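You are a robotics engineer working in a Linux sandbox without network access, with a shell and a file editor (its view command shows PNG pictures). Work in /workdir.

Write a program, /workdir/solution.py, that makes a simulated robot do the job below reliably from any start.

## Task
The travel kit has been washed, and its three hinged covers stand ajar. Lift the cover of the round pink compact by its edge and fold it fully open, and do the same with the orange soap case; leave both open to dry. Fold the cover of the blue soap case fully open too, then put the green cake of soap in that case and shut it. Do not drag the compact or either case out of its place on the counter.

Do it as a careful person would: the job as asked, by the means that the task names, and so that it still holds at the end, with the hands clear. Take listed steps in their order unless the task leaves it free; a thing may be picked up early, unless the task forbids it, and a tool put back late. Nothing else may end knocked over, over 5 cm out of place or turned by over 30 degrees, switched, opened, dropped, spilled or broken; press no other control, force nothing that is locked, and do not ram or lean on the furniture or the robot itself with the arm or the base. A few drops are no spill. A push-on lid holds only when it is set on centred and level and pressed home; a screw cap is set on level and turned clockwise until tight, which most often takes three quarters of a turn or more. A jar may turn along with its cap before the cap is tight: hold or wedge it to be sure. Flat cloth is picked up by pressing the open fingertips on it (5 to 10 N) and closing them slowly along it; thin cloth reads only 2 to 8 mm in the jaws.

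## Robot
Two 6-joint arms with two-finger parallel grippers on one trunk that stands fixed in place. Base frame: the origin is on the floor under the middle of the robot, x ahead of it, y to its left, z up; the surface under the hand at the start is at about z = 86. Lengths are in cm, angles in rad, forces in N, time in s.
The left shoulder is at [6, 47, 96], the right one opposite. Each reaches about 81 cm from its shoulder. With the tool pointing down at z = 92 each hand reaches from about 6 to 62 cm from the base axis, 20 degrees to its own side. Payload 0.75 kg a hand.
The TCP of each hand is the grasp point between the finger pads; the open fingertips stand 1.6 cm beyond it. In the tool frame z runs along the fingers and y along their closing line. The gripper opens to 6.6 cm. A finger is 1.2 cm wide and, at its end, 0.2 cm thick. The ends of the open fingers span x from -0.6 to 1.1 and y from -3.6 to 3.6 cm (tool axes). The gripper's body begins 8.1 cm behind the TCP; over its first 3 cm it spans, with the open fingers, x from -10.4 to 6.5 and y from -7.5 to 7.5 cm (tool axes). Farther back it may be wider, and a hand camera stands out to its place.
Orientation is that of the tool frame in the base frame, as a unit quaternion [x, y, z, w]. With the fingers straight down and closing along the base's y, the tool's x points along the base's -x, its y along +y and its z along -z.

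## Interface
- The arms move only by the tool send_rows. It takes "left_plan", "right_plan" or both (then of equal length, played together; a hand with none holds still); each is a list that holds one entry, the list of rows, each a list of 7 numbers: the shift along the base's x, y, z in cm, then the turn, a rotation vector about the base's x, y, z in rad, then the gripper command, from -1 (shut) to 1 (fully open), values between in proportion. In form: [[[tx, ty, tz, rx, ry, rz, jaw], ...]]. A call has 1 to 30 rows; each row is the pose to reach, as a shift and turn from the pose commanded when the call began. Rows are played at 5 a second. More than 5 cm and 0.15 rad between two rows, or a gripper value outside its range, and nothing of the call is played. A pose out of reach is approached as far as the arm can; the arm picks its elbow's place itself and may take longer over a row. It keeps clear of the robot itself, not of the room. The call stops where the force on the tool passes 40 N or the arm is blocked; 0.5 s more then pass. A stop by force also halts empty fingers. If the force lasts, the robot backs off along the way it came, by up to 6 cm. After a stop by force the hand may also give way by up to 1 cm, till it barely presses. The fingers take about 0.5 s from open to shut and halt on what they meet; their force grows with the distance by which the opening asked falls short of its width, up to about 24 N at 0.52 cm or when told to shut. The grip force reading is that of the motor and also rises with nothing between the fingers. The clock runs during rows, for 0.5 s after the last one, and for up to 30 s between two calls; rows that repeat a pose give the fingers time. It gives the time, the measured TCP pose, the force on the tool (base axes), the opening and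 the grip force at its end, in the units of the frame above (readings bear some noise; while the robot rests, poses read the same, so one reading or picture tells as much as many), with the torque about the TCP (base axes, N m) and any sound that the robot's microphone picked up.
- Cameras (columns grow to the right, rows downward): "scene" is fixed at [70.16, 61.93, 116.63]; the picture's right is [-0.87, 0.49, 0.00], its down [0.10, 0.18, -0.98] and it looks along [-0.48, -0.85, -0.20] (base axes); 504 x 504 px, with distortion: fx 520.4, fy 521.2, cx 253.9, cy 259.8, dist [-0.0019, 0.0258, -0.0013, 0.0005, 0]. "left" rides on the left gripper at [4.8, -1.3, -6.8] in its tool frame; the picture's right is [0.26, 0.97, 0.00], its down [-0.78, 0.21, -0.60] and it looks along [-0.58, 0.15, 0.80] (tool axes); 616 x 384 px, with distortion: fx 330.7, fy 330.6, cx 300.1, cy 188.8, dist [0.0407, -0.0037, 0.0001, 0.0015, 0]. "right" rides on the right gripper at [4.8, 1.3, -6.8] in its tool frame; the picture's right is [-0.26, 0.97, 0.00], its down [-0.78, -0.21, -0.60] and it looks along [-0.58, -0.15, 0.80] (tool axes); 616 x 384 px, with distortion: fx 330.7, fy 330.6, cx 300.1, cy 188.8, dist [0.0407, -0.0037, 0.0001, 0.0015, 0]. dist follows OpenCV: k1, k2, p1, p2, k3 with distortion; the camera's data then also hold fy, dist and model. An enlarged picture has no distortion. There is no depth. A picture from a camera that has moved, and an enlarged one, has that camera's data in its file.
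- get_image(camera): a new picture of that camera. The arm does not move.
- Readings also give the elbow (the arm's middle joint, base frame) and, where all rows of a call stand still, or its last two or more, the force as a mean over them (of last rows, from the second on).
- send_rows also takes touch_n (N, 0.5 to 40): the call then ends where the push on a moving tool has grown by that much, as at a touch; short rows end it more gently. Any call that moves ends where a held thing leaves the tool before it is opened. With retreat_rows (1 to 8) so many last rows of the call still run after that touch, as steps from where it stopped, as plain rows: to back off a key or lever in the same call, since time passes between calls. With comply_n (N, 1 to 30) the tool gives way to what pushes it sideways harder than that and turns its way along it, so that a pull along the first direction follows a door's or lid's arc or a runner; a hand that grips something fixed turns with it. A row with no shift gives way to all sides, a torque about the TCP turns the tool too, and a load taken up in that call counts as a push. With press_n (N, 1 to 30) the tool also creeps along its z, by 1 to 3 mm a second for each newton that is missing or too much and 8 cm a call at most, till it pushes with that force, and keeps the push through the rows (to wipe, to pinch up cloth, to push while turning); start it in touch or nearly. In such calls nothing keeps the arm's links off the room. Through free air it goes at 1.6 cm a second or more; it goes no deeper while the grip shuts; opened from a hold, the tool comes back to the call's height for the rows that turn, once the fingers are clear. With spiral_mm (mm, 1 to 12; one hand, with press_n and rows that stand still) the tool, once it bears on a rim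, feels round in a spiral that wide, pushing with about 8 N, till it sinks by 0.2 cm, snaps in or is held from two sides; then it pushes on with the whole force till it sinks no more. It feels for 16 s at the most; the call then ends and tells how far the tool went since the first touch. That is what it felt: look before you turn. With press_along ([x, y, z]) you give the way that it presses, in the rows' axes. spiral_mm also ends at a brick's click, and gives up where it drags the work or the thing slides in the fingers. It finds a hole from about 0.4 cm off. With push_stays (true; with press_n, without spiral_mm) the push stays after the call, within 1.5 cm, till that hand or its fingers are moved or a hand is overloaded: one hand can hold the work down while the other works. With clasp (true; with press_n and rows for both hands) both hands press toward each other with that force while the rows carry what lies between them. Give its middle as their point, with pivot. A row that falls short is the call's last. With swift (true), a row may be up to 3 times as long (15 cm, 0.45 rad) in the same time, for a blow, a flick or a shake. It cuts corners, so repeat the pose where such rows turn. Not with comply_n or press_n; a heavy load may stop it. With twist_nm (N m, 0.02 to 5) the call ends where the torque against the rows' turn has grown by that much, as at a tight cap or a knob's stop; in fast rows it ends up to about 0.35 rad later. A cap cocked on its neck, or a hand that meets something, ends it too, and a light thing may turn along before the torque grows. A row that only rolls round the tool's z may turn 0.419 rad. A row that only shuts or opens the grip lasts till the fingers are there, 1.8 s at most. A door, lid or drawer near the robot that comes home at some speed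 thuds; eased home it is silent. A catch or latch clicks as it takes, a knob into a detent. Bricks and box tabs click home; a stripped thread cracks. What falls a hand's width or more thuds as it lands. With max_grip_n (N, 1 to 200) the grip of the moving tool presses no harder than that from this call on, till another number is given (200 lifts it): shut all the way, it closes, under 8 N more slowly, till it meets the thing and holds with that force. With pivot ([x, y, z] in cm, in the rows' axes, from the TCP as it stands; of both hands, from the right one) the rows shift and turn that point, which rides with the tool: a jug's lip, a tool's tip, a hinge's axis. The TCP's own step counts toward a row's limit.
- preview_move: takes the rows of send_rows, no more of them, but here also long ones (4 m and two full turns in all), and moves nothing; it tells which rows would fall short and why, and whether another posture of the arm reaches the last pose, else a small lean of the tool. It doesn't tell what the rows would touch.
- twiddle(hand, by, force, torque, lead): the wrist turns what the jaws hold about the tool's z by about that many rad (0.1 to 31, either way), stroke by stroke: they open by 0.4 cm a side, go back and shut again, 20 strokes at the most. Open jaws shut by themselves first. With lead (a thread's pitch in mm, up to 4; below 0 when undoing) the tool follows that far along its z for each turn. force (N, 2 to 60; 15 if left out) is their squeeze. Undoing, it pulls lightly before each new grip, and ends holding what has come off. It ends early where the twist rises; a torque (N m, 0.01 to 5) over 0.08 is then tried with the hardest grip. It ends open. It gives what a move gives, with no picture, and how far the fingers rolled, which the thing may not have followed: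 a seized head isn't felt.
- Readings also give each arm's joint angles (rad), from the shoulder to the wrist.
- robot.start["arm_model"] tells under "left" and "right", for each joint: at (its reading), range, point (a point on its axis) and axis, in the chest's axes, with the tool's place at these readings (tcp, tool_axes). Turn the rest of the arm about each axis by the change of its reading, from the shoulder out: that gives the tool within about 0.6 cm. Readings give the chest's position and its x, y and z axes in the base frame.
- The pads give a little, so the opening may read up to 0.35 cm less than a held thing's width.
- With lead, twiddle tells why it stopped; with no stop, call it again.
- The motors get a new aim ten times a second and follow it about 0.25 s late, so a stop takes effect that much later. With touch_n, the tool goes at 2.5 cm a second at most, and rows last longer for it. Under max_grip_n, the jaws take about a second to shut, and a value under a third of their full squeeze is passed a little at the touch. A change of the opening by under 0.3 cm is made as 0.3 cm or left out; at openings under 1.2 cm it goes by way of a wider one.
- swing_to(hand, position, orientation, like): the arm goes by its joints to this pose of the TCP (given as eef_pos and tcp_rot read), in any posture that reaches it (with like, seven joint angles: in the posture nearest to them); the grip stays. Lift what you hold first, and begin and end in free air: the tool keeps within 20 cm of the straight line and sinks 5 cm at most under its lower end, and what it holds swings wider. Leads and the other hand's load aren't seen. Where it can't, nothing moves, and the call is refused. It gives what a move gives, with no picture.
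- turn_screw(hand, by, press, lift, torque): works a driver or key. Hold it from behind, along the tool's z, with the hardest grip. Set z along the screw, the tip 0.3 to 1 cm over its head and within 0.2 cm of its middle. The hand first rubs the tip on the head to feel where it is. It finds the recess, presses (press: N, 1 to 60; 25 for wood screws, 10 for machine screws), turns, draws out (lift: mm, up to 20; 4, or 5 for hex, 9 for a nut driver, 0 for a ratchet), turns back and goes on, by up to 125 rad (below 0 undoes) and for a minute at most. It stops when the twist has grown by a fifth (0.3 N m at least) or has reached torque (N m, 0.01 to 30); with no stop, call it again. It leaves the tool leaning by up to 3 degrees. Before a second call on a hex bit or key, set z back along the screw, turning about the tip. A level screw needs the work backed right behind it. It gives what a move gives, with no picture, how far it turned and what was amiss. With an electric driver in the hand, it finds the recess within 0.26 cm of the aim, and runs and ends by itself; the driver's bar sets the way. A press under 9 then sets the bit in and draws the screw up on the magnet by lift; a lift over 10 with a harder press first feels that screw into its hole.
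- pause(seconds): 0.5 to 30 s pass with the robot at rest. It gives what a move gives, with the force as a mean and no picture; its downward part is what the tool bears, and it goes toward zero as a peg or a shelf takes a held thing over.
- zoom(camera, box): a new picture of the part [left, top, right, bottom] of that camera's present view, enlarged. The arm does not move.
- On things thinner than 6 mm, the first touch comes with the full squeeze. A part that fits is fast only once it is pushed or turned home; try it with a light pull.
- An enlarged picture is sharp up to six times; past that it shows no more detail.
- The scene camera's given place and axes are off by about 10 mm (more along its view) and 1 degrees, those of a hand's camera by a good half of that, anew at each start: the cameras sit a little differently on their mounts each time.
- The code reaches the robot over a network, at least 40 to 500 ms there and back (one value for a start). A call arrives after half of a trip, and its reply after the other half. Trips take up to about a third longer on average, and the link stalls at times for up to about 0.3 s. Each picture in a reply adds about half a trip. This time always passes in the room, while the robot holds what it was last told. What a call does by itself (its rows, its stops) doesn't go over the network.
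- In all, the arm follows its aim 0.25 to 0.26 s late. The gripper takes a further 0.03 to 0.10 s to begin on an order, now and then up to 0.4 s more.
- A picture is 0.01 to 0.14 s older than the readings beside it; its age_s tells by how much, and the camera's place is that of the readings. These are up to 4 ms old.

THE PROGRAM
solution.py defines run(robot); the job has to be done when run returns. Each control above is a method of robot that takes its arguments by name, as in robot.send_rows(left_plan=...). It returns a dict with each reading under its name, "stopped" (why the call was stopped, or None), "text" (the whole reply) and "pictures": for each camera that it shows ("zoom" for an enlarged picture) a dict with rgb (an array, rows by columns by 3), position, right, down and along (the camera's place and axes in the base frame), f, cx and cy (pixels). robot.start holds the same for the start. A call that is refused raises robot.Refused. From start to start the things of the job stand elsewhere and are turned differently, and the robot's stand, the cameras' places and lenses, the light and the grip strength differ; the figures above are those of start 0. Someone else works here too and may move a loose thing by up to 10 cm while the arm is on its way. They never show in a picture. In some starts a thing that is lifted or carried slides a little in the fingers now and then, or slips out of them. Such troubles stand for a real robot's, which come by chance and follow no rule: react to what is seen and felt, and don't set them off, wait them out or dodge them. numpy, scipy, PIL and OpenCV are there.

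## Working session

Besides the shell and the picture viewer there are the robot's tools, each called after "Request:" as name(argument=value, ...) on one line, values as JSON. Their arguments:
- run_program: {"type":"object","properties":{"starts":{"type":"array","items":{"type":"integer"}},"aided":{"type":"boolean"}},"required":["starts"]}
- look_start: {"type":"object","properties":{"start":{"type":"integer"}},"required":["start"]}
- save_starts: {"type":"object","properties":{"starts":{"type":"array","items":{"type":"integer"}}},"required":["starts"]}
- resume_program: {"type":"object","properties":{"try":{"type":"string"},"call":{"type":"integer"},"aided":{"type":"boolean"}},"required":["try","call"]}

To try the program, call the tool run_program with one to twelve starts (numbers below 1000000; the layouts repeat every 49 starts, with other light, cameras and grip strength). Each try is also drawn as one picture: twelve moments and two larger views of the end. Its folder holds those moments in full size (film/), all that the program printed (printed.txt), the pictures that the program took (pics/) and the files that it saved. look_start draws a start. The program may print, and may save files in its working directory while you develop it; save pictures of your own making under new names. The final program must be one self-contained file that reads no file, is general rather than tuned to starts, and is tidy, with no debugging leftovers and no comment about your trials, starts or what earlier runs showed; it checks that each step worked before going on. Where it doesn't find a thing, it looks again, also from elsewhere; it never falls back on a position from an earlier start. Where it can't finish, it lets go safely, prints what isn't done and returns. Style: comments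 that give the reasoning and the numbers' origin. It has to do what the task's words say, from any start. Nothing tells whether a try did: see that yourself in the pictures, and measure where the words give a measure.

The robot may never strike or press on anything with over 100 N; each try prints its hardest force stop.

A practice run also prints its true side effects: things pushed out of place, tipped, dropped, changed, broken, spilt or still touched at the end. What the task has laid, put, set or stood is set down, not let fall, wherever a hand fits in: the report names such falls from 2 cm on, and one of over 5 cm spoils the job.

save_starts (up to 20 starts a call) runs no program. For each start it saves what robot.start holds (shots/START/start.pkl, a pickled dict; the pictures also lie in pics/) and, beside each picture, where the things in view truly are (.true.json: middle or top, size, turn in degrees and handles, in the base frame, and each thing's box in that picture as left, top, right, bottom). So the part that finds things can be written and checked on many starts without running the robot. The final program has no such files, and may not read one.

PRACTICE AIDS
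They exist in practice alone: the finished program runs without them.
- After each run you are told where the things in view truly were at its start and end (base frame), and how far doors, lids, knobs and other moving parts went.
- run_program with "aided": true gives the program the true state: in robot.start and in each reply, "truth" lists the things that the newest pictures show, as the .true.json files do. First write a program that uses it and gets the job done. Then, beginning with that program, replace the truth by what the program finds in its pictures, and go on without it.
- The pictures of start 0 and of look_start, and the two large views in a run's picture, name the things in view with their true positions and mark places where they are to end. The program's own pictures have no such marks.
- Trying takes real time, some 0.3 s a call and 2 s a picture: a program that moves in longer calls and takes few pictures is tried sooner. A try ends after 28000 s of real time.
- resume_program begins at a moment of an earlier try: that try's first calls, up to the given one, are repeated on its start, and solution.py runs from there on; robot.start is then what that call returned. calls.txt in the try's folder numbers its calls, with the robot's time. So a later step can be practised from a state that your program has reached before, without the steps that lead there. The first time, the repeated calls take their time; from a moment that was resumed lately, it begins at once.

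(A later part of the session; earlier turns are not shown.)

```bash
cd /workdir; cat > summ.py <<'E'
import json,pickle,glob,os,sys
import numpy as np
for s in sorted(int(x) for x in os.listdir('shots')):
    d=pickle.load(open(f'shots/{s}/start.pkl','rb'))
    th={}
    for c in ['scene','left','right']:
        for t in json.load(open(f'shots/{s}/pics/000_{c}.true.json'))['things']:
            th[(t['name'],tuple(t['centre']))]=t
    o=[];line=f'{s:2d} '
    for k,t in sorted(th.items()):
        if t['name'] in('compact lid',):
            line+=f" C{t['pivot'][:2]} {t['axis'][0]} {t['now']}"
        elif t['name'] in('cake of soap','soap case'):
            line+=f" {t['name'][0]}{t['centre'][:2]} {t['yaw']:.0f} {t['size'] if t['size'] not in ([10,6.8,3.2],[8,5.2,2.6]) else ''}"
        elif t['name']=='soap case lid': line+=f" {t['now']}"
    print(line, np.round(d['left_eef_pos']),np.round(d['right_eef_pos']))
E
python3 summ.py
```

```text
 0  c[37.7, -12.3] 107  C[49.8, -25.0] 0.0 50.0 s[36.3, 8.0] -90  s[56.8, -6.1] -30  29.8 29.8 [ 27.  10. 110.] [ 29. -20. 114.]
 1  c[40.5, -13.4] 13  C[56.0, -15.0] 0.0 50.0 s[42.5, 18.0] -90  s[56.5, 4.0] -142  29.8 29.8 [ 31.  16. 108.] [ 33. -71. 106.]
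 2  c[35.9, 13.0] 31  C[53.2, 0.0] 0.0 50.0 s[39.7, 33.0] -90  s[61.5, 14.8] 145  29.8 29.8 [ 28.  22. 115.] [ 39. -63. 106.]
 3  c[33.6, -1.1] 163  C[48.5, -16.3] 0.0 50.0 s[35.0, 16.7] -90  s[50.2, 3.5] 52  29.8 29.8 [ 27.  11. 108.] [ 34. -71. 107.]
 4  c[23.8, -26.8] -53  C[48.5, -31.2] 0.0 50.0 s[35.0, 1.8] -90  s[45.3, -13.9] 6  29.8 29.8 [ 30.  47. 116.] [ 29. -30. 118.]
 5  c[25.5, 0.4] 110  C[48.5, -13.6] 0.0 50.0 s[35.0, 19.4] -90  s[47.2, 2.5] -91  29.8 29.8 [ 27.  10. 108.] [ 28.  -8. 108.]
 6  c[38.7, -13.0] -118  C[60.3, -25.0] 0.0 50.0 s[46.8, 8.0] -90  s[58.4, -2.6] -100  29.8 29.8 [ 27.  10. 108.] [ 31. -18. 112.]
 7  c[37.3, -10.5] -131  C[53.5, -14.1] 0.0 50.0 s[40.0, 18.9] -90  s[57.9, 1.3] -50  29.8 29.8 [ 26.  12. 108.] [ 27. -11. 111.]
 8  c[35.3, 1.8] 179  C[48.5, -15.5] 0.0 50.0 s[35.0, 17.5] -90  s[53.1, 8.8] 31  29.8 29.8 [ 31.  17. 108.] [ 27. -10. 108.]
 9  c[24.3, -3.0] -49  C[37.6, -20.0] 0.0 50.0 s[24.1, 13.0] -90  s[35.5, 6.2] -116  29.8 29.8 [ 27.  10. 108.] [ 28.  -8. 110.]
10  c[41.7, -23.0] -32  C[54.9, -30.0] 0.0 50.0 s[41.4, 3.0] -90  s[62.6, -15.5] -112  29.8 29.8 [ 29.   2. 108.] [ 31. -28. 115.]
11  c[34.2, -8.9] -86  C[46.3, -25.0] 0.0 50.0 s[32.8, 8.0] -90  s[43.7, 3.2] -65  29.8 29.8 [ 28.   7. 108.] [ 31. -18. 111.]
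12  c[36.6, -3.8] 135  C[53.5, -16.4] 0.0 50.0 s[40.0, 16.6] -90  s[52.3, 1.0] -35  29.8 29.8 [ 27.  11. 108.] [ 33. -72. 106.]
13  c[29.3, -0.8] -38  C[48.5, -16.6] 0.0 50.0 s[35.0, 16.4] -90  s[52.9, 2.4] -135  29.8 29.8 [ 27.  10. 108.] [ 27. -11. 111.]
14  c[26.2, -14.0] -90  C[37.3, -20.0] 0.0 50.0 s[23.8, 13.0] -90  s[42.1, -7.1] 104  29.8 29.8 [ 28.   6. 108.] [ 34. -24. 108.]
15  c[33.2, 7.8] 67  C[48.5, -4.0] 0.0 50.0 s[35.0, 29.0] -90  s[56.8, 14.6] 113  29.8 29.8 [ 34.  24. 108.] [ 38. -64. 106.]
16  c[24.5, -9.9] -34  C[39.6, -20.0] 0.0 50.0 s[26.1, 13.0] -90  s[39.0, 0.5] -143  29.8 29.8 [ 27.  11. 108.] [ 26. -12. 110.]
17  c[30.3, 7.3] 89  C[48.5, -9.0] 0.0 50.0 s[35.0, 24.0] -90  s[41.4, 10.0] 81  29.8 29.8 [ 29.  21. 111.] [ 28.  -7. 111.]
18  c[37.7, 3.3] 65  C[56.1, 0.0] 0.0 50.0 s[42.6, 33.0] -90  s[58.9, 13.1] 138  29.8 29.8 [ 35.  24. 108.] [ 38. -64. 107.]
19  c[24.4, -3.7] -24  C[48.5, -14.2] 0.0 50.0 s[35.0, 18.8] -90  s[48.5, 6.0] -38  29.8 29.8 [ 31.  17. 108.] [ 27. -10. 108.]
20  c[39.4, -12.9] -43  C[54.0, -20.0] 0.0 50.0 s[40.5, 13.0] -90  s[52.6, -8.1] 131  29.8 29.8 [ 28.   8. 108.] [ 26. -13. 113.]
21  c[32.9, -6.3] 93  C[49.6, -15.0] 0.0 50.0 s[36.1, 18.0] -90  s[51.6, 10.0] 129  29.8 29.8 [ 31.  17. 108.] [ 28.  -9. 108.]
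22  c[45.1, 8.5] 0  C[51.7, 0.0] 0.0 50.0 s[38.2, 33.0] -90  s[58.1, 11.9] 98  29.8 29.8 [ 27.  22. 113.] [ 29.  -2. 108.]
23  c[22.2, -6.3] -88  C[48.5, -16.8] 0.0 50.0 s[35.0, 16.2] -90  s[42.7, 2.2] -61  29.8 29.8 [ 26.  13. 108.] [ 27. -11. 108.]
24  c[23.9, -9.4] 84  C[45.0, -15.0] 0.0 50.0 s[31.5, 18.0] -90  s[44.7, 3.9] -156  29.8 29.8 [ 31.  17. 113.] [ 34. -71. 106.]
25  c[38.4, -1.1] 120  C[48.5, -14.0] 0.0 50.0 s[35.0, 19.0] -90  s[56.4, 1.4] 153  29.8 29.8 [ 31.  17. 108.] [ 32. -16. 108.]
26  c[39.9, -10.8] -2  C[52.4, -15.0] 0.0 50.0 s[38.9, 18.0] -90  s[60.5, 3.1] 172  29.8 29.8 [ 27.  10. 108.] [ 33. -71. 107.]
27  c[23.1, 5.6] -177  C[48.5, -3.7] 0.0 50.0 s[35.0, 29.3] -90  s[37.8, 11.5] -15  29.8 29.8 [ 35.  24. 108.] [ 39. -63. 107.]
28  c[40.7, 1.0] -115  C[53.5, -15.1] 0.0 50.0 s[40.0, 17.9] -90  s[54.0, 2.6] 93  29.8 29.8 [ 26.  12. 108.] [ 26. -12. 111.]
29  c[36.8, -11.1] -128  C[52.5, -20.0] 0.0 50.0 s[39.0, 13.0] -90  s[50.6, 4.6] -21  29.8 29.8 [ 31.  16. 108.] [ 32. -72. 107.]
30  c[25.1, -8.1] -103  C[37.3, -25.0] 0.0 50.0 s[23.8, 8.0] -90  s[37.4, -0.7] -149  29.8 29.8 [ 28.   8. 108.] [ 34. -24. 108.]
31  c[33.0, 7.1] -73  C[48.5, -4.8] 0.0 50.0 s[35.0, 28.2] -90  s[51.9, 10.1] -20  29.8 29.8 [ 30.  18. 111.] [ 38. -65. 106.]
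32  c[31.7, -7.5] -50  C[48.5, -9.6] 0.0 50.0 s[35.0, 23.4] -90  s[37.6, 12.8] 174  29.8 29.8 [ 29.  20. 114.] [ 37. -66. 106.]
33  c[31.5, -13.2] -12  C[53.0, -20.0] 0.0 50.0 s[39.5, 13.0] -90  s[57.0, -8.6] 72  29.8 29.8 [ 28.   7. 108.] [ 35. -23. 108.]
34  c[33.9, 0.1] -117  C[48.5, -4.9] 0.0 50.0 s[35.0, 28.1] -90  s[54.8, 15.3] 5  29.8 29.8 [ 29.  20. 110.] [ 29.  -4. 108.]
35  c[31.3, -15.2] -82  C[36.3, -25.0] 0.0 50.0 s[22.8, 8.0] -90  s[40.8, -3.3] -136  29.9 29.8 [ 28.   7. 108.] [ 29. -20. 110.]
36  c[33.7, -11.6] -162  C[48.5, -24.0] 0.0 50.0 s[35.0, 9.0] -90  s[49.2, -3.4] -166  29.8 29.8 [ 29.   5. 108.] [ 32. -16. 108.]
37  c[24.2, -10.8] -6  C[36.4, -20.0] 0.0 50.0 s[22.9, 13.0] -90  s[37.2, 0.1] 62  29.8 29.8 [ 28.   8. 108.] [ 27. -11. 108.]
38  c[23.4, -7.5] 50  C[48.5, -13.4] 0.0 50.0 s[35.0, 19.6] -90  s[46.4, 0.9] 68  29.8 29.8 [ 31.  18. 108.] [ 27. -12. 111.]
39  c[22.9, -15.8] 67  C[41.9, -20.0] 0.0 50.0 s[28.4, 13.0] -90  s[42.6, -9.3] 94  29.8 29.8 [ 29.   5. 108.] [ 31. -17. 108.]
40  c[33.5, -11.1] -152  C[52.1, -15.0] 0.0 50.0 s[38.6, 18.0] -90  s[54.4, 3.1] 42  29.8 29.8 [ 27.  10. 110.] [ 33. -71. 107.]
41  c[28.7, -12.2] -55  C[44.9, -20.0] 0.0 50.0 s[31.4, 13.0] -90  s[46.6, -3.7] 33  29.8 29.8 [ 27.  10. 111.] [ 31. -17. 108.]
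42  c[37.2, -4.8] -139  C[48.5, -23.4] 0.0 50.0 s[35.0, 9.6] -90  s[53.1, -3.0] 175  29.8 29.8 [ 28.   8. 108.] [ 31. -17. 111.]
43  c[34.9, 7.7] -89  C[48.5, -9.2] 0.0 50.0 s[35.0, 23.8] -90  s[52.9, 12.4] 65  29.8 29.8 [ 30.  18. 110.] [ 28.  -8. 108.]
44  c[26.8, -5.3] -16  C[39.3, -20.0] 0.0 50.0 s[25.8, 13.0] -90  s[46.4, 0.8] -138  29.8 29.8 [ 27.  11. 108.] [ 27. -11. 108.]
45  c[37.3, -22.3] -161  C[54.1, -25.0] 0.0 50.0 s[40.6, 8.0] -90  s[60.5, -10.5] -88  29.8 29.8 [ 28.   6. 110.] [ 33. -26. 108.]
46  c[31.6, 7.7] -180  C[48.5, -9.6] 0.0 50.0 s[35.0, 23.4] -90  s[52.2, 10.7] 0  29.8 29.8 [ 30.  18. 108.] [ 37. -66. 106.]
47  c[40.7, -11.1] 129  C[53.5, -13.4] 0.0 50.0 s[40.0, 19.6] -90  s[54.0, 7.4] 170  29.8 29.8 [ 30.  19. 108.] [ 35. -70. 110.]
48  c[40.9, -6.7] -109  C[55.1, -10.0] 0.0 50.0 s[41.6, 23.0] -90  s[58.2, 10.1] 69  29.8 29.8 [ 26.  13. 113.] [ 36. -68. 106.]
49  c[37.7, -12.3] 107  C[49.8, -25.0] 0.0 50.0 s[36.3, 8.0] -90  s[56.8, -6.1] -30  29.8 29.8 [ 28.   7. 108.] [ 37. -27. 108.]
50  c[40.5, -13.4] 13  C[56.0, -15.0] 0.0 50.0 s[42.5, 18.0] -90  s[56.5, 4.0] -142  29.8 29.8 [ 26.  12. 110.] [ 33. -71. 106.]
51  c[35.9, 13.0] 31  C[53.2, 0.0] 0.0 50.0 s[39.7, 33.0] -90  s[61.5, 14.8] 145  29.8 29.8 [ 37.  27. 108.] [ 39. -63. 106.]
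52  c[33.6, -1.1] 163  C[48.5, -16.3] 0.0 50.0 s[35.0, 16.7] -90  s[50.2, 3.5] 52  29.8 29.8 [ 26.  12. 111.] [ 26. -12. 108.]
53  c[23.8, -26.8] -53  C[48.5, -31.2] 0.0 50.0 s[35.0, 1.8] -90  s[45.3, -13.9] 6  29.8 29.8 [ 29.   3. 108.] [ 28. -31. 116.]
54  c[25.5, 0.4] 110  C[48.5, -13.6] 0.0 50.0 s[35.0, 19.4] -90  s[47.2, 2.5] -91  29.8 29.8 [ 31.  17. 113.] [ 28.  -8. 108.]
55  c[38.7, -13.0] -118  C[60.3, -25.0] 0.0 50.0 s[46.8, 8.0] -90  s[58.4, -2.6] -100  29.8 29.8 [ 27.  10. 111.] [ 35. -23. 108.]
56  c[37.3, -10.5] -131  C[53.5, -14.1] 0.0 50.0 s[40.0, 18.9] -90  s[57.9, 1.3] -50  29.8 29.8 [ 32.  16. 108.] [ 33. -71. 107.]
57  c[35.3, 1.8] 179  C[48.5, -15.5] 0.0 50.0 s[35.0, 17.5] -90  s[53.1, 8.8] 31  29.8 29.8 [ 26.  12. 110.] [ 35. -69. 108.]
58  c[24.3, -3.0] -49  C[37.6, -20.0] 0.0 50.0 s[24.1, 13.0] -90  s[35.5, 6.2] -116  29.8 29.8 [ 27.  10. 108.] [ 28.  -8. 108.]
59  c[41.7, -23.0] -32  C[54.9, -30.0] 0.0 50.0 s[41.4, 3.0] -90  s[62.6, -15.5] -112  29.8 29.8 [ 29.   1. 108.] [ 30. -29. 112.]
```

```bash
cd /workdir; mkdir -p v; cat > mont.py <<'E'
import sys,cv2,numpy as np
def mont(files,cols,scale=1.0,out='v/m.png',labels=None):
    ims=[cv2.imread(f) if isinstance(f,str) else f for f in files]
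    ims=[cv2.resize(i,None,fx=scale,fy=scale,interpolation=cv2.INTER_AREA if scale<1 else cv2.INTER_CUBIC) for i in ims]
    h=max(i.shape[0] for i in ims);w=max(i.shape[1] for i in ims)
    rows=(len(ims)+cols-1)//cols
    M=np.zeros((rows*h,cols*w,3),np.uint8)
    for k,i in enumerate(ims):
        r,c=divmod(k,cols);M[r*h:r*h+i.shape[0],c*w:c*w+i.shape[1]]=i
        if labels: cv2.putText(M,str(labels[k]),(c*w+3,r*h+14),0,0.5,(0,0,255),2)
    cv2.imwrite(out,M)
if __name__=='__main__':
    mont(sys.argv[4:],int(sys.argv[2]),float(sys.argv[3]),sys.argv[1])
E
python3 -c "
from mont import *
mont([f'shots/{s}/pics/000_scene.png' for s in range(1,13)],4,0.9,'v/m.png',list(range(1,13)))
mont([f'shots/{s}/pics/000_{c}.png' for s in range(1,7) for c in ('right','left')],3,0.9,'v/m2.png',[s for s in range(1,7) for c in 'ab'])
"
```

```text
(no output)
```

View /workdir/v/m.png

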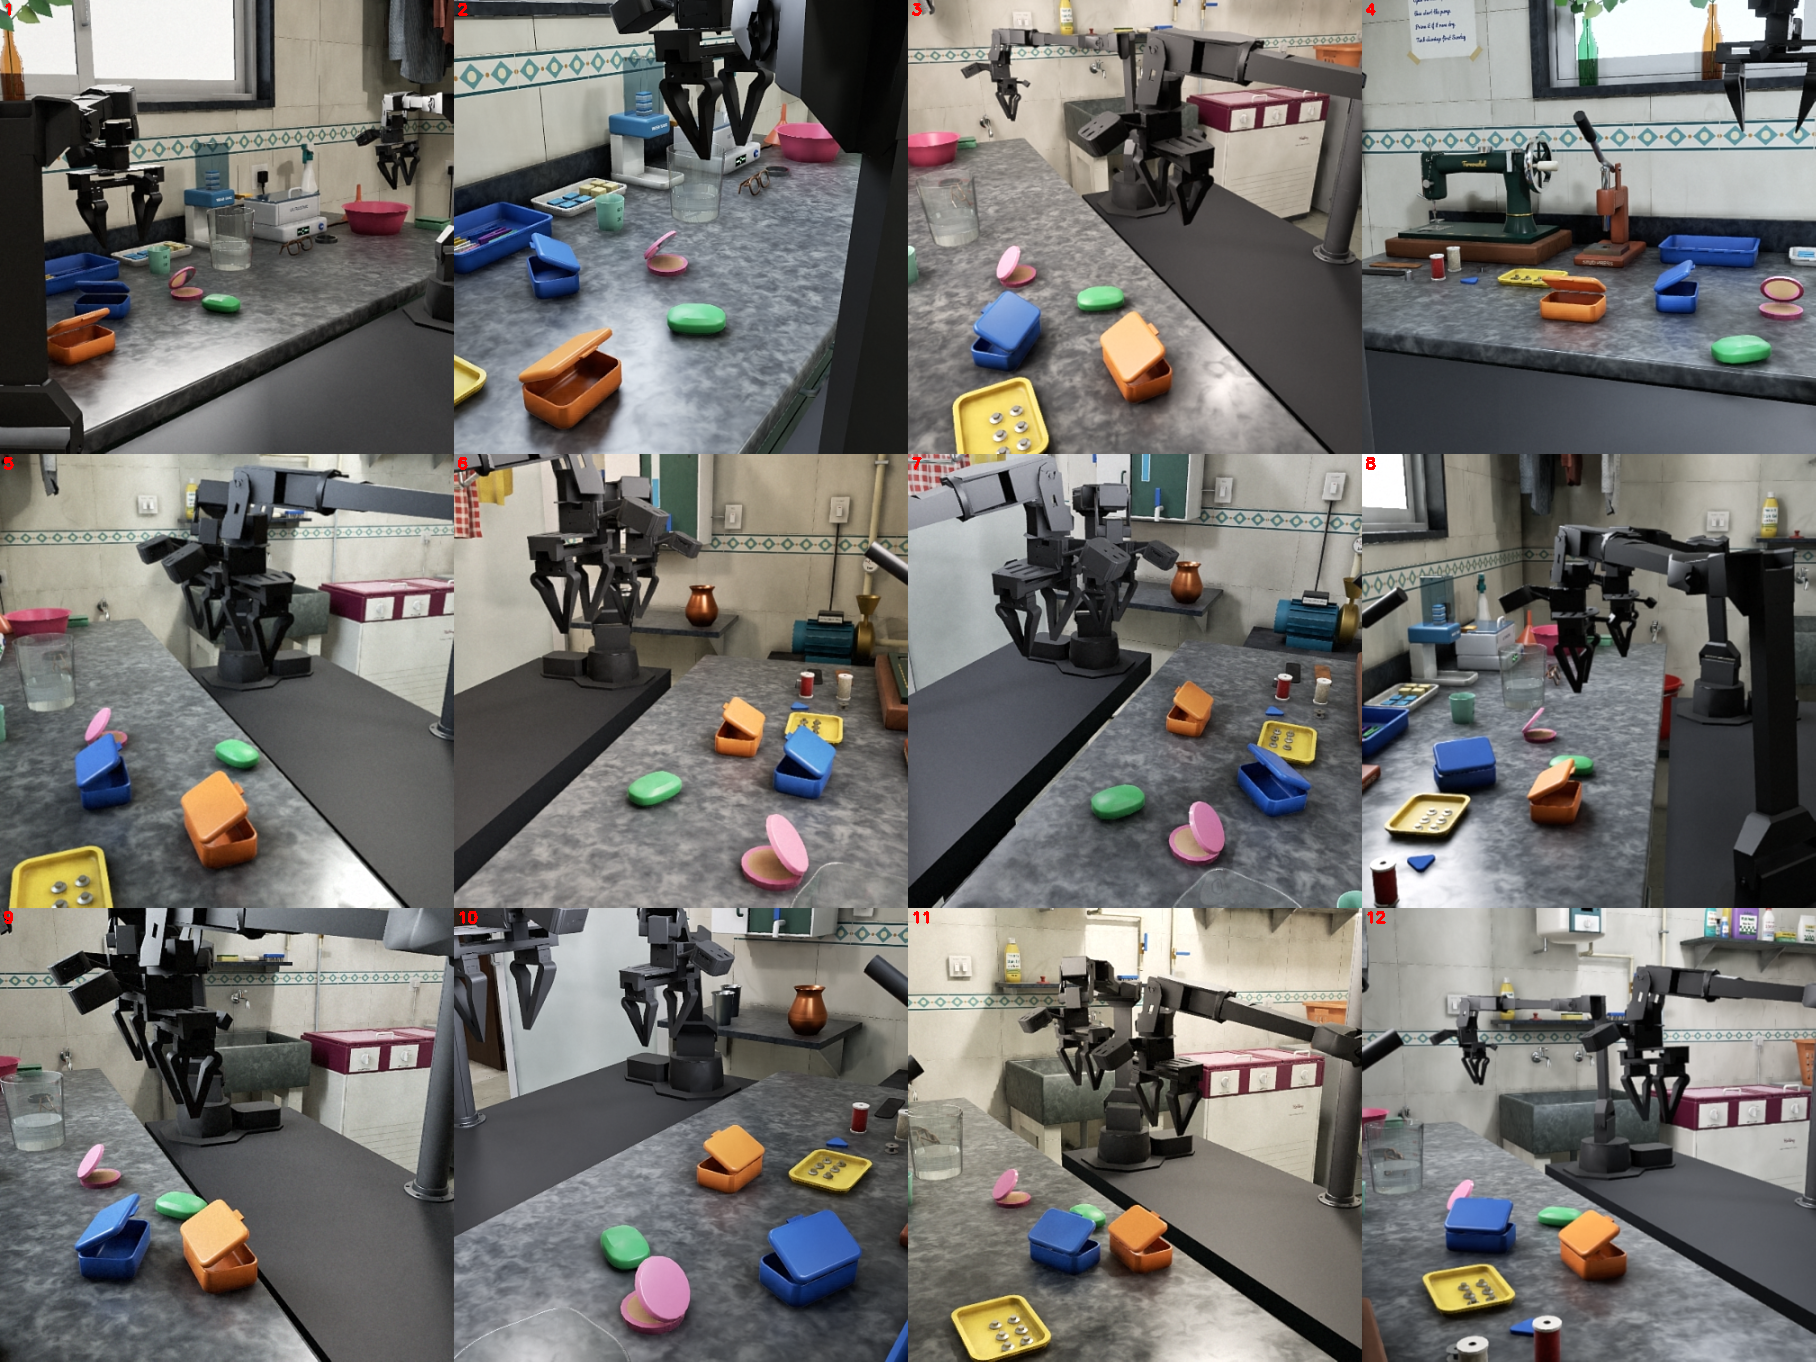

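View /workdir/v/m2.png

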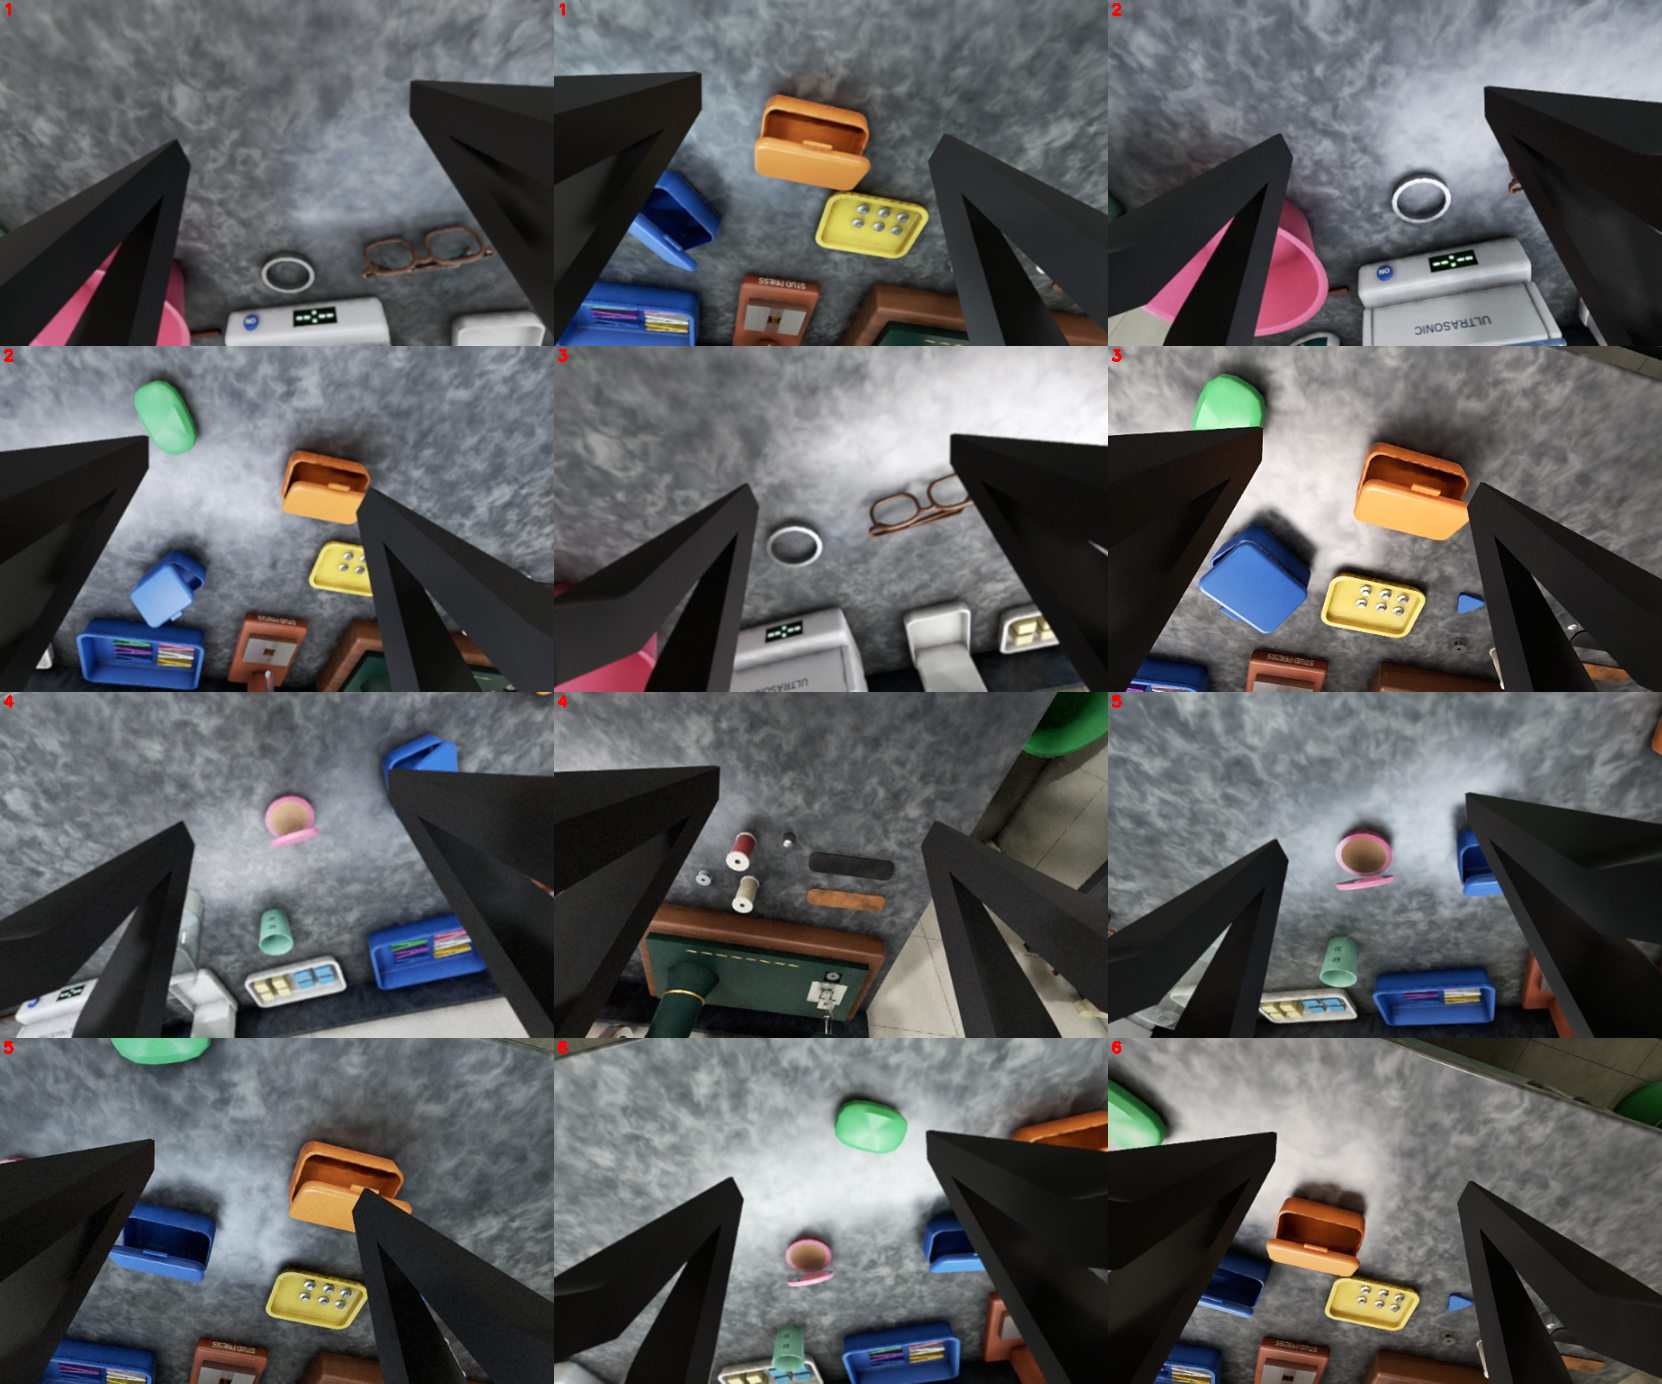

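```bash
cd /workdir; cat > lay.py <<'E'
import json,pickle,os
import numpy as np
def things(s):
    th={}
    for c in ['scene','left','right']:
        for t in json.load(open(f'/workdir/shots/{s}/pics/000_{c}.true.json'))['things']:
            th[(t['name'],tuple(t['centre']))]=t
    return list(th.values())
def layout(s):
    T=things(s); o={}
    cl=[t for t in T if t['name']=='compact lid'][0]
    o['compact']=(cl['pivot'][0]-3.5,cl['pivot'][1],-90)
    for t in T:
        if t['name']=='soap case':
            k='orange' if abs(t['centre'][1]-o['compact'][1]-33)<0.2 and t['yaw']==-90 else 'blue'
            o[k]=(*t['centre'][:2],t['yaw'])
        if t['name']=='cake of soap': o['soap']=(*t['centre'][:2],t['yaw'])
    o['other']=[(t['name'],t['centre'],t.get('size'),t.get('yaw')) for t in T if t['name'] not in('soap case','cake of soap','compact lid','soap case lid','powder compact','press stud')]
    return o
if __name__=='__main__':
    for s in range(49):
        o=layout(s); line=f'{s:2d}'
        for k in('compact','orange','blue','soap'):
            p=np.array(o[k][:2])
            dl=p-[6,47];dr=p-[6,-47]
            line+=f' | {k[0]} {np.hypot(*dl):.0f} {np.hypot(*dr):.0f}'
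            if k=='blue':
                f=lambda d:(o[k][2]+90-np.degrees(np.arctan2(d[1],d[0]))+180)%360-180
                line+=f' hingedir rel L {f(dl):5.0f} R {f(dr):5.0f}'
        b=np.array(o['blue'][:2])
        line+=f" | b-o {np.linalg.norm(b-o['orange'][:2]):.1f} b-s {np.linalg.norm(b-o['soap'][:2]):.1f} b-c {np.linalg.norm(b-o['compact'][:2]):.1f} s-c {np.linalg.norm(np.array(o['soap'][:2])-o['compact'][:2]):.1f} s-o {np.linalg.norm(np.array(o['soap'][:2])-o['orange'][:2]):.1f}"
        print(line)
E
python3 lay.py
cat > solution.py <<'E'
import numpy as np, pickle, time
def run(robot):
    print([k for k in dir(robot) if not k.startswith('_')])
    print(robot.start.get('truth'))
    t=time.time()
    r=robot.send_rows(left_plan=[[[0,0,1,0,0,0,1]]])
    print(time.time()-t, r['text'], list(r.keys()), list(r['pictures'].keys()))
    t=time.time()
    r=robot.get_image(camera='left')
    print(time.time()-t, r['text'], list(r.keys()), list(r['pictures'].keys()))
    t=time.time()
    r=robot.zoom(camera='scene',box=[40,330,140,410])
    print(time.time()-t, r['text'], list(r.keys()), {k:(v.shape if k=='rgb' else v) for k,v in r['pictures']['zoom'].items()})
    r=robot.zoom(camera='scene',box=[235,330,330,425])
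    r=robot.zoom(camera='scene',box=[90,285,174,369])
    r=robot.zoom(camera='scene',box=[165,305,249,389])
    r=robot.zoom(camera='left',box=[190,40,340,180])
    print({k:(v.shape if k=='rgb' else v) for k,v in r['pictures']['zoom'].items()})
    r=robot.zoom(camera='left',box=[0,0,616,384])
    print({k:(v.shape if k=='rgb' else v) for k,v in r['pictures']['zoom'].items()})
    r=robot.preview_move(left_plan=[[[30,0,-20,0,0,0,1]]])
    print(r)
    r=robot.pause(seconds=0.5)
    print(r['text'])
E
```

```text
 0 | c 83 46 | o 49 63 | b 73 65 hingedir rel L   106 R    21 | s 67 47 | b-o 24.9 b-s 20.1 b-c 21.6 s-c 15.3 s-o 20.3
 1 | c 78 56 | o 47 75 | b 66 72 hingedir rel L   -12 R   -97 | s 70 48 | b-o 19.8 b-s 23.6 b-c 19.4 s-c 12.1 s-o 31.5
 2 | c 64 64 | o 36 87 | b 64 83 hingedir rel L   -95 R  -173 | s 45 67 | b-o 28.4 b-s 25.7 b-c 18.9 s-c 19.0 s-o 20.4
 3 | c 74 50 | o 42 70 | b 62 67 hingedir rel L  -173 R    93 | s 55 54 | b-o 20.1 b-s 17.2 b-c 20.5 s-c 19.0 s-o 17.9
 4 | c 87 42 | o 54 57 | b 72 51 hingedir rel L   153 R    56 | s 76 27 | b-o 18.8 b-s 25.1 b-c 17.3 s-c 21.7 s-o 30.7
 5 | c 72 51 | o 40 72 | b 61 64 hingedir rel L    46 R   -51 | s 51 51 | b-o 20.8 b-s 21.8 b-c 16.2 s-c 24.0 s-o 21.2
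 6 | c 88 55 | o 56 68 | b 72 69 hingedir rel L    33 R   -50 | s 68 47 | b-o 15.7 b-s 22.3 b-c 22.5 s-c 21.7 s-o 22.5
 7 | c 75 55 | o 44 74 | b 69 71 hingedir rel L    81 R    -3 | s 65 48 | b-o 25.1 b-s 23.7 b-c 17.3 s-c 13.2 s-o 29.5
 8 | c 74 50 | o 41 71 | b 61 73 hingedir rel L   160 R    71 | s 54 57 | b-o 20.1 b-s 19.1 b-c 25.6 s-c 19.8 s-o 15.7
 9 | c 73 39 | o 39 63 | b 50 61 hingedir rel L    28 R   -87 | s 53 48 | b-o 13.3 b-s 14.5 b-c 26.2 s-c 19.6 s-o 16.0
10 | c 89 48 | o 56 61 | b 84 65 hingedir rel L    26 R   -51 | s 79 43 | b-o 28.1 b-s 22.2 b-c 18.3 s-c 12.0 s-o 26.0
11 | c 81 43 | o 47 61 | b 58 63 hingedir rel L    74 R   -28 | s 63 47 | b-o 11.9 b-s 15.4 b-c 28.2 s-c 18.3 s-o 17.0
12 | c 77 54 | o 46 72 | b 65 67 hingedir rel L   100 R     9 | s 59 53 | b-o 19.9 b-s 16.4 b-c 17.6 s-c 18.4 s-o 20.7
13 | c 75 49 | o 42 70 | b 65 68 hingedir rel L    -1 R   -91 | s 53 52 | b-o 22.7 b-s 23.8 b-c 20.6 s-c 22.3 s-o 18.1
14 | c 73 39 | o 38 63 | b 65 54 hingedir rel L  -110 R   146 | s 64 39 | b-o 27.2 b-s 17.3 b-c 15.3 s-c 9.7 s-o 27.1
15 | c 64 58 | o 34 81 | b 60 80 hingedir rel L  -124 R   153 | s 48 61 | b-o 26.1 b-s 24.6 b-c 22.0 s-c 16.7 s-o 21.3
16 | c 73 40 | o 39 63 | b 57 58 hingedir rel L     2 R  -108 | s 60 41 | b-o 18.0 b-s 17.8 b-c 20.7 s-c 15.4 s-o 23.0
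17 | c 68 54 | o 37 77 | b 51 67 hingedir rel L  -143 R   113 | s 47 59 | b-o 15.4 b-s 11.4 b-c 19.3 s-c 21.9 s-o 17.3
18 | c 66 66 | o 39 88 | b 63 80 hingedir rel L   -99 R   179 | s 54 59 | b-o 25.7 b-s 23.4 b-c 14.5 s-c 15.3 s-o 30.1
19 | c 73 51 | o 40 72 | b 59 68 hingedir rel L    96 R     1 | s 54 47 | b-o 18.6 b-s 26.0 b-c 20.5 s-c 23.1 s-o 24.9
20 | c 80 52 | o 48 69 | b 72 61 hingedir rel L   -89 R  -179 | s 69 48 | b-o 24.3 b-s 14.0 b-c 12.1 s-c 13.2 s-o 25.9
21 | c 74 51 | o 42 72 | b 59 73 hingedir rel L  -102 R   168 | s 60 49 | b-o 17.4 b-s 24.8 b-c 25.6 s-c 15.8 s-o 24.5
22 | c 63 63 | o 35 86 | b 63 79 hingedir rel L  -138 R   139 | s 55 68 | b-o 29.0 b-s 13.4 b-c 15.5 s-c 9.0 s-o 25.5
23 | c 75 49 | o 42 70 | b 58 61 hingedir rel L    80 R   -24 | s 56 44 | b-o 16.0 b-s 22.2 b-c 19.1 s-c 25.1 s-o 25.9
24 | c 71 48 | o 39 70 | b 58 64 hingedir rel L   -18 R  -119 | s 59 42 | b-o 19.3 b-s 24.7 b-c 19.2 s-c 18.5 s-o 28.4
25 | c 72 51 | o 40 72 | b 68 70 hingedir rel L   -75 R  -161 | s 58 56 | b-o 27.7 b-s 18.2 b-c 19.2 s-c 14.5 s-o 20.4
26 | c 75 54 | o 44 73 | b 70 74 hingedir rel L   -59 R  -141 | s 67 50 | b-o 26.2 b-s 24.9 b-c 21.5 s-c 9.9 s-o 28.8
27 | c 64 58 | o 34 82 | b 48 67 hingedir rel L   123 R    14 | s 45 55 | b-o 18.0 b-s 15.8 b-c 16.8 s-c 23.8 s-o 26.5
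28 | c 76 54 | o 45 73 | b 65 69 hingedir rel L  -134 R   137 | s 58 59 | b-o 20.7 b-s 13.4 b-c 18.1 s-c 18.6 s-o 16.9
29 | c 80 51 | o 47 68 | b 62 68 hingedir rel L   113 R    20 | s 66 47 | b-o 14.3 b-s 20.9 b-c 24.7 s-c 15.1 s-o 24.2
30 | c 77 35 | o 43 58 | b 57 56 hingedir rel L    -2 R  -115 | s 58 43 | b-o 16.1 b-s 14.4 b-c 24.6 s-c 19.0 s-o 16.2
31 | c 65 57 | o 35 81 | b 59 73 hingedir rel L   109 R    19 | s 48 60 | b-o 24.8 b-s 19.1 b-c 16.4 s-c 16.9 s-o 21.2
32 | c 69 54 | o 37 76 | b 47 68 hingedir rel L   -49 R  -158 | s 60 47 | b-o 10.9 b-s 21.1 b-c 23.6 s-c 13.5 s-o 31.1
33 | c 80 51 | o 48 69 | b 75 64 hingedir rel L  -151 R   125 | s 65 42 | b-o 27.8 b-s 25.9 b-c 13.6 s-c 19.2 s-o 27.4
34 | c 65 57 | o 35 81 | b 58 79 hingedir rel L   128 R    43 | s 55 55 | b-o 23.6 b-s 25.8 b-c 22.5 s-c 12.2 s-o 28.0
35 | c 77 35 | o 42 58 | b 61 56 hingedir rel L     9 R   -97 | s 67 41 | b-o 21.3 b-s 15.2 b-c 23.1 s-c 9.9 s-o 24.7
36 | c 81 45 | o 48 63 | b 66 61 hingedir rel L   -27 R  -121 | s 65 45 | b-o 18.9 b-s 17.5 b-c 21.0 s-c 16.8 s-o 20.6
37 | c 72 38 | o 38 62 | b 56 56 hingedir rel L  -152 R    96 | s 61 41 | b-o 19.3 b-s 17.0 b-c 20.6 s-c 12.7 s-o 23.8
38 | c 72 51 | o 40 73 | b 61 63 hingedir rel L  -153 R   108 | s 57 43 | b-o 21.9 b-s 24.5 b-c 14.4 s-c 22.4 s-o 29.5
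39 | c 74 42 | o 41 64 | b 67 53 hingedir rel L  -119 R   138 | s 65 35 | b-o 26.4 b-s 20.7 b-c 11.5 s-c 16.1 s-o 29.3
40 | c 75 53 | o 44 73 | b 65 70 hingedir rel L   174 R    86 | s 64 45 | b-o 21.7 b-s 25.3 b-c 19.0 s-c 15.6 s-o 29.5
41 | c 76 45 | o 42 65 | b 65 59 hingedir rel L   174 R    76 | s 63 42 | b-o 22.6 b-s 19.8 b-c 17.1 s-c 14.9 s-o 25.3
42 | c 80 46 | o 47 64 | b 69 64 hingedir rel L   -48 R  -138 | s 60 52 | b-o 22.1 b-s 16.0 b-c 21.9 s-c 20.2 s-o 14.6
43 | c 68 54 | o 37 77 | b 58 76 hingedir rel L  -169 R   103 | s 49 62 | b-o 21.2 b-s 18.6 b-c 23.0 s-c 19.7 s-o 16.1
44 | c 73 40 | o 39 63 | b 61 63 hingedir rel L     1 R   -98 | s 56 47 | b-o 23.9 b-s 20.5 b-c 23.3 s-c 17.2 s-o 18.3
45 | c 85 50 | o 52 65 | b 79 66 hingedir rel L    49 R   -32 | s 76 40 | b-o 27.2 b-s 26.0 b-c 17.6 s-c 13.6 s-o 30.5
46 | c 69 54 | o 37 76 | b 59 74 hingedir rel L   128 R    39 | s 47 60 | b-o 21.4 b-s 20.8 b-c 21.5 s-c 21.9 s-o 16.1
47 | c 75 55 | o 44 75 | b 62 73 hingedir rel L   -60 R  -149 | s 68 50 | b-o 18.6 b-s 22.8 b-c 21.2 s-c 9.6 s-o 30.7
48 | c 73 59 | o 43 79 | b 64 77 hingedir rel L  -166 R   111 | s 64 53 | b-o 21.0 b-s 24.1 b-c 21.2 s-c 11.2 s-o 29.7
```

Request:
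run_program(starts=[0], aided=true)

```text
start 0: the program ran to its end; ended at 4 s after 10 calls; force stops 0; side effects: none; picture: runs/004_start0/film.png
truly, at the start (base frame, cm): compact lid middle [47.8, -25.0, 90.0], turned to 50.0 degrees (shut 0.0, open 125.0); soap case lid middle [57.1, -5.5, 91.5], turned to 29.8 degrees (shut 0.0, open 130.0); soap case lid middle [37.0, 8.0, 91.5], turned to 29.8 degrees (shut 0.0, open 130.0); cake of soap middle [37.7, -12.3, 87.3], turned 107.0 degrees; soap case middle [56.8, -6.1, 87.6], turned -30.0 degrees; soap case middle [36.3, 8.0, 87.6], turned -90.0 degrees; powder compact middle [46.3, -25.0, 86.5], turned -90.0 degrees; press stud middle [56.6, 16.5, 86.7], turned -96.0 degrees; press stud middle [56.5, 19.2, 86.7], turned -100.0 degrees; press stud middle [56.8, 21.8, 86.7], turned -88.0 degrees; press stud middle [59.1, 16.6, 86.7], turned -91.0 degrees; stud tray middle [58.9, 18.0, 86.7], turned -90.0 degrees; press stud middle [59.1, 19.4, 86.7], turned -100.0 degrees; press stud middle [59.2, 21.9, 86.7], turned -99.0 degrees; tailor chalk middle [54.9, 30.9, 86.3], turned 20.0 degrees; measuring jug middle [56.2, -50.0, 93.2], turned -60.0 degrees
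truly, at the end (base frame, cm): compact lid middle [47.8, -25.0, 90.0], turned to 50.0 degrees (shut 0.0, open 125.0); soap case lid middle [57.1, -5.5, 91.5], turned to 29.8 degrees (shut 0.0, open 130.0); soap case lid middle [37.0, 8.0, 91.5], turned to 29.8 degrees (shut 0.0, open 130.0); cake of soap middle [37.7, -12.3, 87.3], turned 107.0 degrees; soap case middle [56.8, -6.1, 87.6], turned -30.0 degrees; soap case middle [36.3, 8.0, 87.6], turned -90.0 degrees; powder compact middle [46.3, -25.0, 86.5], turned -90.0 degrees; press stud middle [56.6, 16.5, 86.7], turned -96.0 degrees; press stud middle [56.5, 19.2, 86.7], turned -100.0 degrees; press stud middle [56.8, 21.8, 86.7], turned -88.0 degrees; press stud middle [59.1, 16.6, 86.7], turned -91.0 degrees; stud tray middle [58.9, 18.0, 86.7], turned -90.0 degrees; press stud middle [59.1, 19.4, 86.7], turned -100.0 degrees; press stud middle [59.2, 21.9, 86.7], turned -99.0 degrees; tailor chalk middle [54.9, 30.9, 86.3], turned 20.0 degrees; measuring jug middle [56.2, -50.0, 93.2], turned -60.0 degrees
truly, parts that move: compact lid turns from 0 (shut) to 125 (open) degrees: 50 at the start, 50 to 50 on the way, 50 at the end; soap case lid turns from 0 (shut) to 130 (open) degrees: 29.8 at the start, 29.8 to 29.8 on the way, 29.8 at the end; soap case lid turns from 0 (shut) to 130 (open) degrees: 29.8 at the start, 29.8 to 29.8 on the way, 29.8 at the end
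.6], 'yaw': 107.0, 'tilt': 0, 'foot_top_z': [86.0, 88.6]}, {'name': 'soap case', 'centre': [56.8, -6.1, 87.6], 'size': [10.0, 6.8, 3.2], 'yaw': -30.0, 'tilt': 0, 'foot_top_z': [86.0, 89.2]}, {'name': 'soap case', 'centre': [36.3, 8.0, 87.6], 'size': [10.0, 6.8, 3.2], 'yaw': -90.0, 'tilt': 0, 'foot_top_z': [86.0, 89.2]}, {'name': 'powder compact', 'centre': [46.3, -25.0, 86.5], 'size': [7.0, 7.0, 1.0], 'yaw': -90.0, 'tilt': 0, 'foot_top_z': [86.0, 87.0]}, {'name': 'press stud', 'centre': [56.6, 16.5, 86.7], 'size': [1.6, 1.6, 0.7], 'yaw': -96.0, 'tilt': 0, 'foot_top_z': [86.4, 87.1]}, {'name': 'press stud', 'centre': [56.5, 19.2, 86.7], 'size': [1.6, 1.6, 0.7], 'yaw': -100.0, 'tilt': 0, 'foot_top_z': [86.4, 87.1]}, {'name': 'press stud', 'centre': [56.8, 21.8, 86.7], 'size': [1.6, 1.6, 0.7], 'yaw': -88.0, 'tilt': 0, 'foot_top_z': [86.4, 87.1]}, {'name': 'press stud', 'centre': [59.1, 16.6, 86.7], 'size': [1.6, 1.6, 0.7], 'yaw': -91.0, 'tilt': 0, 'foot_top_z': [86.4, 87.1]}, {'name': 'stud tray', 'centre': [58.9, 18.0, 86.7], 'size': [12.0, 9.0, 1.4], 'yaw': -90.0, 'tilt': 0, 'foot_top_z': [86.0, 87.4]}, {'name': 'press stud', 'centre': [59.1, 19.4, 86.7], 'size': [1.6, 1.6, 0.7], 'yaw': -100.0, 'tilt': 0, 'foot_top_z': [86.4, 87.1]}, {'name': 'press stud', 'centre': [59.2, 21.9, 86.7], 'size': [1.6, 1.6, 0.7], 'yaw': -99.0, 'tilt': 0, 'foot_top_z': [86.4, 87.1]}, {'name': 'tailor chalk', 'centre': [54.9, 30.9, 86.3], 'size': [3.7, 3.5, 0.7], 'yaw': 20.0, 'tilt': 0, 'foot_top_z': [86.0, 86.7]}, {'name': 'measuring jug', 'centre': [56.2, -50.0, 93.2], 'size': [17.3, 12.0, 14.5], 'yaw': -60.0, 'tilt': 0, 'foot_top_z': [86.0, 100.5], 'handles': [[60.3, -56.9, 94.0]]}], 'pictures': {}}
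time_s: 4.3
left_eef_pos: [27.24, 9.82, 111.63]
left_tcp_rot: [0.001, 1.0, 0.002, -0.002]
left_wrist_force: [-6.6, 12.8, -8.6]
left_mean force: [-6.64, 13.2, -9.37]
left_moment: [-0.31, -0.09, -0.04]
left_finger_gap: 6.61
left_gripper_force: 0.0
left_joint angles: [1.052, 0.284, 0.0, 1.0, 0.002, 1.862, 1.049]
left_elbow: [13.0, 34.7, 123.09]
right_eef_pos: [29.27, -20.01, 114.16]
right_tcp_rot: [-0.001, 1.0, -0.002, -0.003]
right_wrist_force: [-2.1, -2.1, -2.5]
right_mean force: [-2.41, -2.02, -2.93]
right_moment: [0.0, -0.13, -0.06]
right_finger_gap: 6.61
right_gripper_force: 0.1
right_joint angles: [0.857, 0.035, 0.0, 1.255, 0.003, 1.861, 0.857]
right_elbow: [10.6, -41.69, 125.81]
chest position: [-0.0, 0.01, 96.0]
chest axes: [[1.0, 0.0, 0.0], [0.0, 1.0, 0.0], [0.0, 0.0, 1.0]]
```

```bash
cd /workdir; ls -R runs/004_start0; cat runs/004_start0/calls.txt; cut -c1-900 runs/004_start0/printed.txt | grep -v "^left_\|^right_\|^chest"
```

```text
runs/004_start0:
calls.txt
film
film.png
pics
printed.txt
solution.py

runs/004_start0/film:
00_0s.png
01_0s.png
02_0s.png
03_0s.png
04_0s.png
05_0s.png
06_4s.png
07_4s.png
08_4s.png
09_4s.png
10_4s.png
11_4s.png

runs/004_start0/pics:
000_left.json
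000_left.png
000_right.json
000_right.png
000_scene.json
000_scene.png
002_left.json
002_left.png
003_zoom.json
003_zoom.png
004_zoom.json
004_zoom.png
005_zoom.json
005_zoom.png
006_zoom.json
006_zoom.png
007_zoom.json
007_zoom.png
008_zoom.json
008_zoom.png
1 0.8 s send_rows
2 1.0 s get_image
3 1.3 s zoom
4 1.6 s zoom
5 1.9 s zoom
6 2.2 s zoom
7 2.5 s zoom
8 2.8 s zoom
9 3.1 s preview_move
10 4.3 s pause
['Refused', 'start']
[{'name': 'compact lid', 'centre': [47.8, -25.0, 90.0], 'handles': [[45.4, -25.0, 92.6]], 'moves': 'turns', 'axis': [0.0, 1.0, 0.0], 'pivot': [49.8, -25.0, 87.1], 'now': 50.0, 'shut_open': [0.0, 125.0]}, {'name': 'soap case lid', 'centre': [57.1, -5.5, 91.5], 'handles': [[55.5, -8.4, 93.1]], 'moves': 'turns', 'axis': [-0.87, 0.5, 0.0], 'pivot': [58.5, -3.1, 89.3], 'now': 29.8, 'shut_open': [0.0, 130.0]}, {'name': 'soap case lid', 'centre': [37.0, 8.0, 91.5], 'handles': [[33.6, 8.0, 93.1]], 'moves': 'turns', 'axis': [0.0, 1.0, 0.0], 'pivot': [39.7, 8.0, 89.3], 'now': 29.8, 'shut_open': [0.0, 130.0]}, {'name': 'cake of soap', 'centre': [37.7, -12.3, 87.3], 'size': [8.0, 5.2, 2.6], 'yaw': 107.0, 'tilt': 0, 'foot_top_z': [86.0, 88.6]}, {'name': 'soap case', 'centre': [56.8, -6.1, 87.6], 'size': [10.0, 6.8, 3.2], 'yaw': -30.0, 'tilt': 0, 'foot_top_z': [86.0, 89.2]}, {'name': 'soap case', 'cen
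0.6571004390716553 time_s: 0.8
left joints allow a turn about the tool's z of: [4.014, -1.92]
0.6595656871795654 taken ['stopped', 'text', 'taken', 'truth', 'pictures'] ['left']
0.6915063858032227 5.04 times; it has an f, cx and cy of its own ['stopped', 'text', '5.04 times; it has an f, cx and cy of its own', 'truth', 'pictures'] {'position': array([ 70.16,  61.93, 116.63]), 'right': array([-0.8693,  0.4942,  0.    ]), 'down': array([ 0.1006,  0.1769, -0.9791]), 'along': array([-0.4839, -0.8511, -0.2035]), 'f': 2621.1, 'cx': 1077.9, 'cy': -303.1, 'age_s': 0.042, 'rgb': (504, 504, 3)}
{'position': array([ 22.5 ,   8.47, 118.51]), 'right': array([-0.2548,  0.967 ,  0.0045]), 'down': array([0.7778, 0.2021, 0.5952]), 'along': array([ 0.5746,  0.1551, -0.8036]), 'f': 916.7, 'cx': 404.8, 'cy': 409.2, 'age_s': 0.035, 'rgb': (385, 616, 3)}
{'position': array([ 22.5 ,   8.47, 118.51]), 'right': array([-0.2547,  0.967 ,  0.0044]), 'down': array([0.7777, 0.2022, 0.5952]), 'along': array([ 0.5747,  0.155 , -0.8036]), 'f': 335.8, 'cx': 301.6, 'cy': 189.3, 'age_s': 0.036, 'rgb': (385, 616, 3)}
{'stopped': None, 'text': 'left hand would fall short: row 1 (row 1: the arm is stretched; short by 9.2 cm and 0.0 rad; no clear posture reaches the last pose from here; it does with the tool turned by [-0.367, -0.367, 0.0] rad about the base axes)', 'left hand would fall short': 'row 1 (row 1: the arm is stretched; short by 9.2 cm and 0.0 rad; no clear posture reaches the last pose from here; it does with the tool turned by [-0.367, -0.367, 0.0] rad about the base axes)', 'truth': [{'name': 'compact lid', 'centre': [47.8, -25.0, 90.0], 'handles': [[45.4, -25.0, 92.6]], 'moves': 'turns', 'axis': [0.0, 1.0, 0.0], 'pivot': [49.8, -25.0, 87.1], 'now': 50.0, 'shut_open': [0.0, 125.0]}, {'name': 'soap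 case lid', 'centre': [57.1, -5.5, 91.5], 'handles': [[55.5, -8.4, 93.1]], 'moves': 'turns', 'axis': [-0.87, 0.5, 0.0], 'pivot': [58.5, -3.1, 89.3], 'now': 29.8, 'shut_open': [0.0, 130.0]}, {'nam
time_s: 4.3
```

```bash
cd /workdir; python3 mont.py v/m.png 3 1 runs/004_start0/pics/00[3-8]_zoom.png
```

```text
(no output)
```

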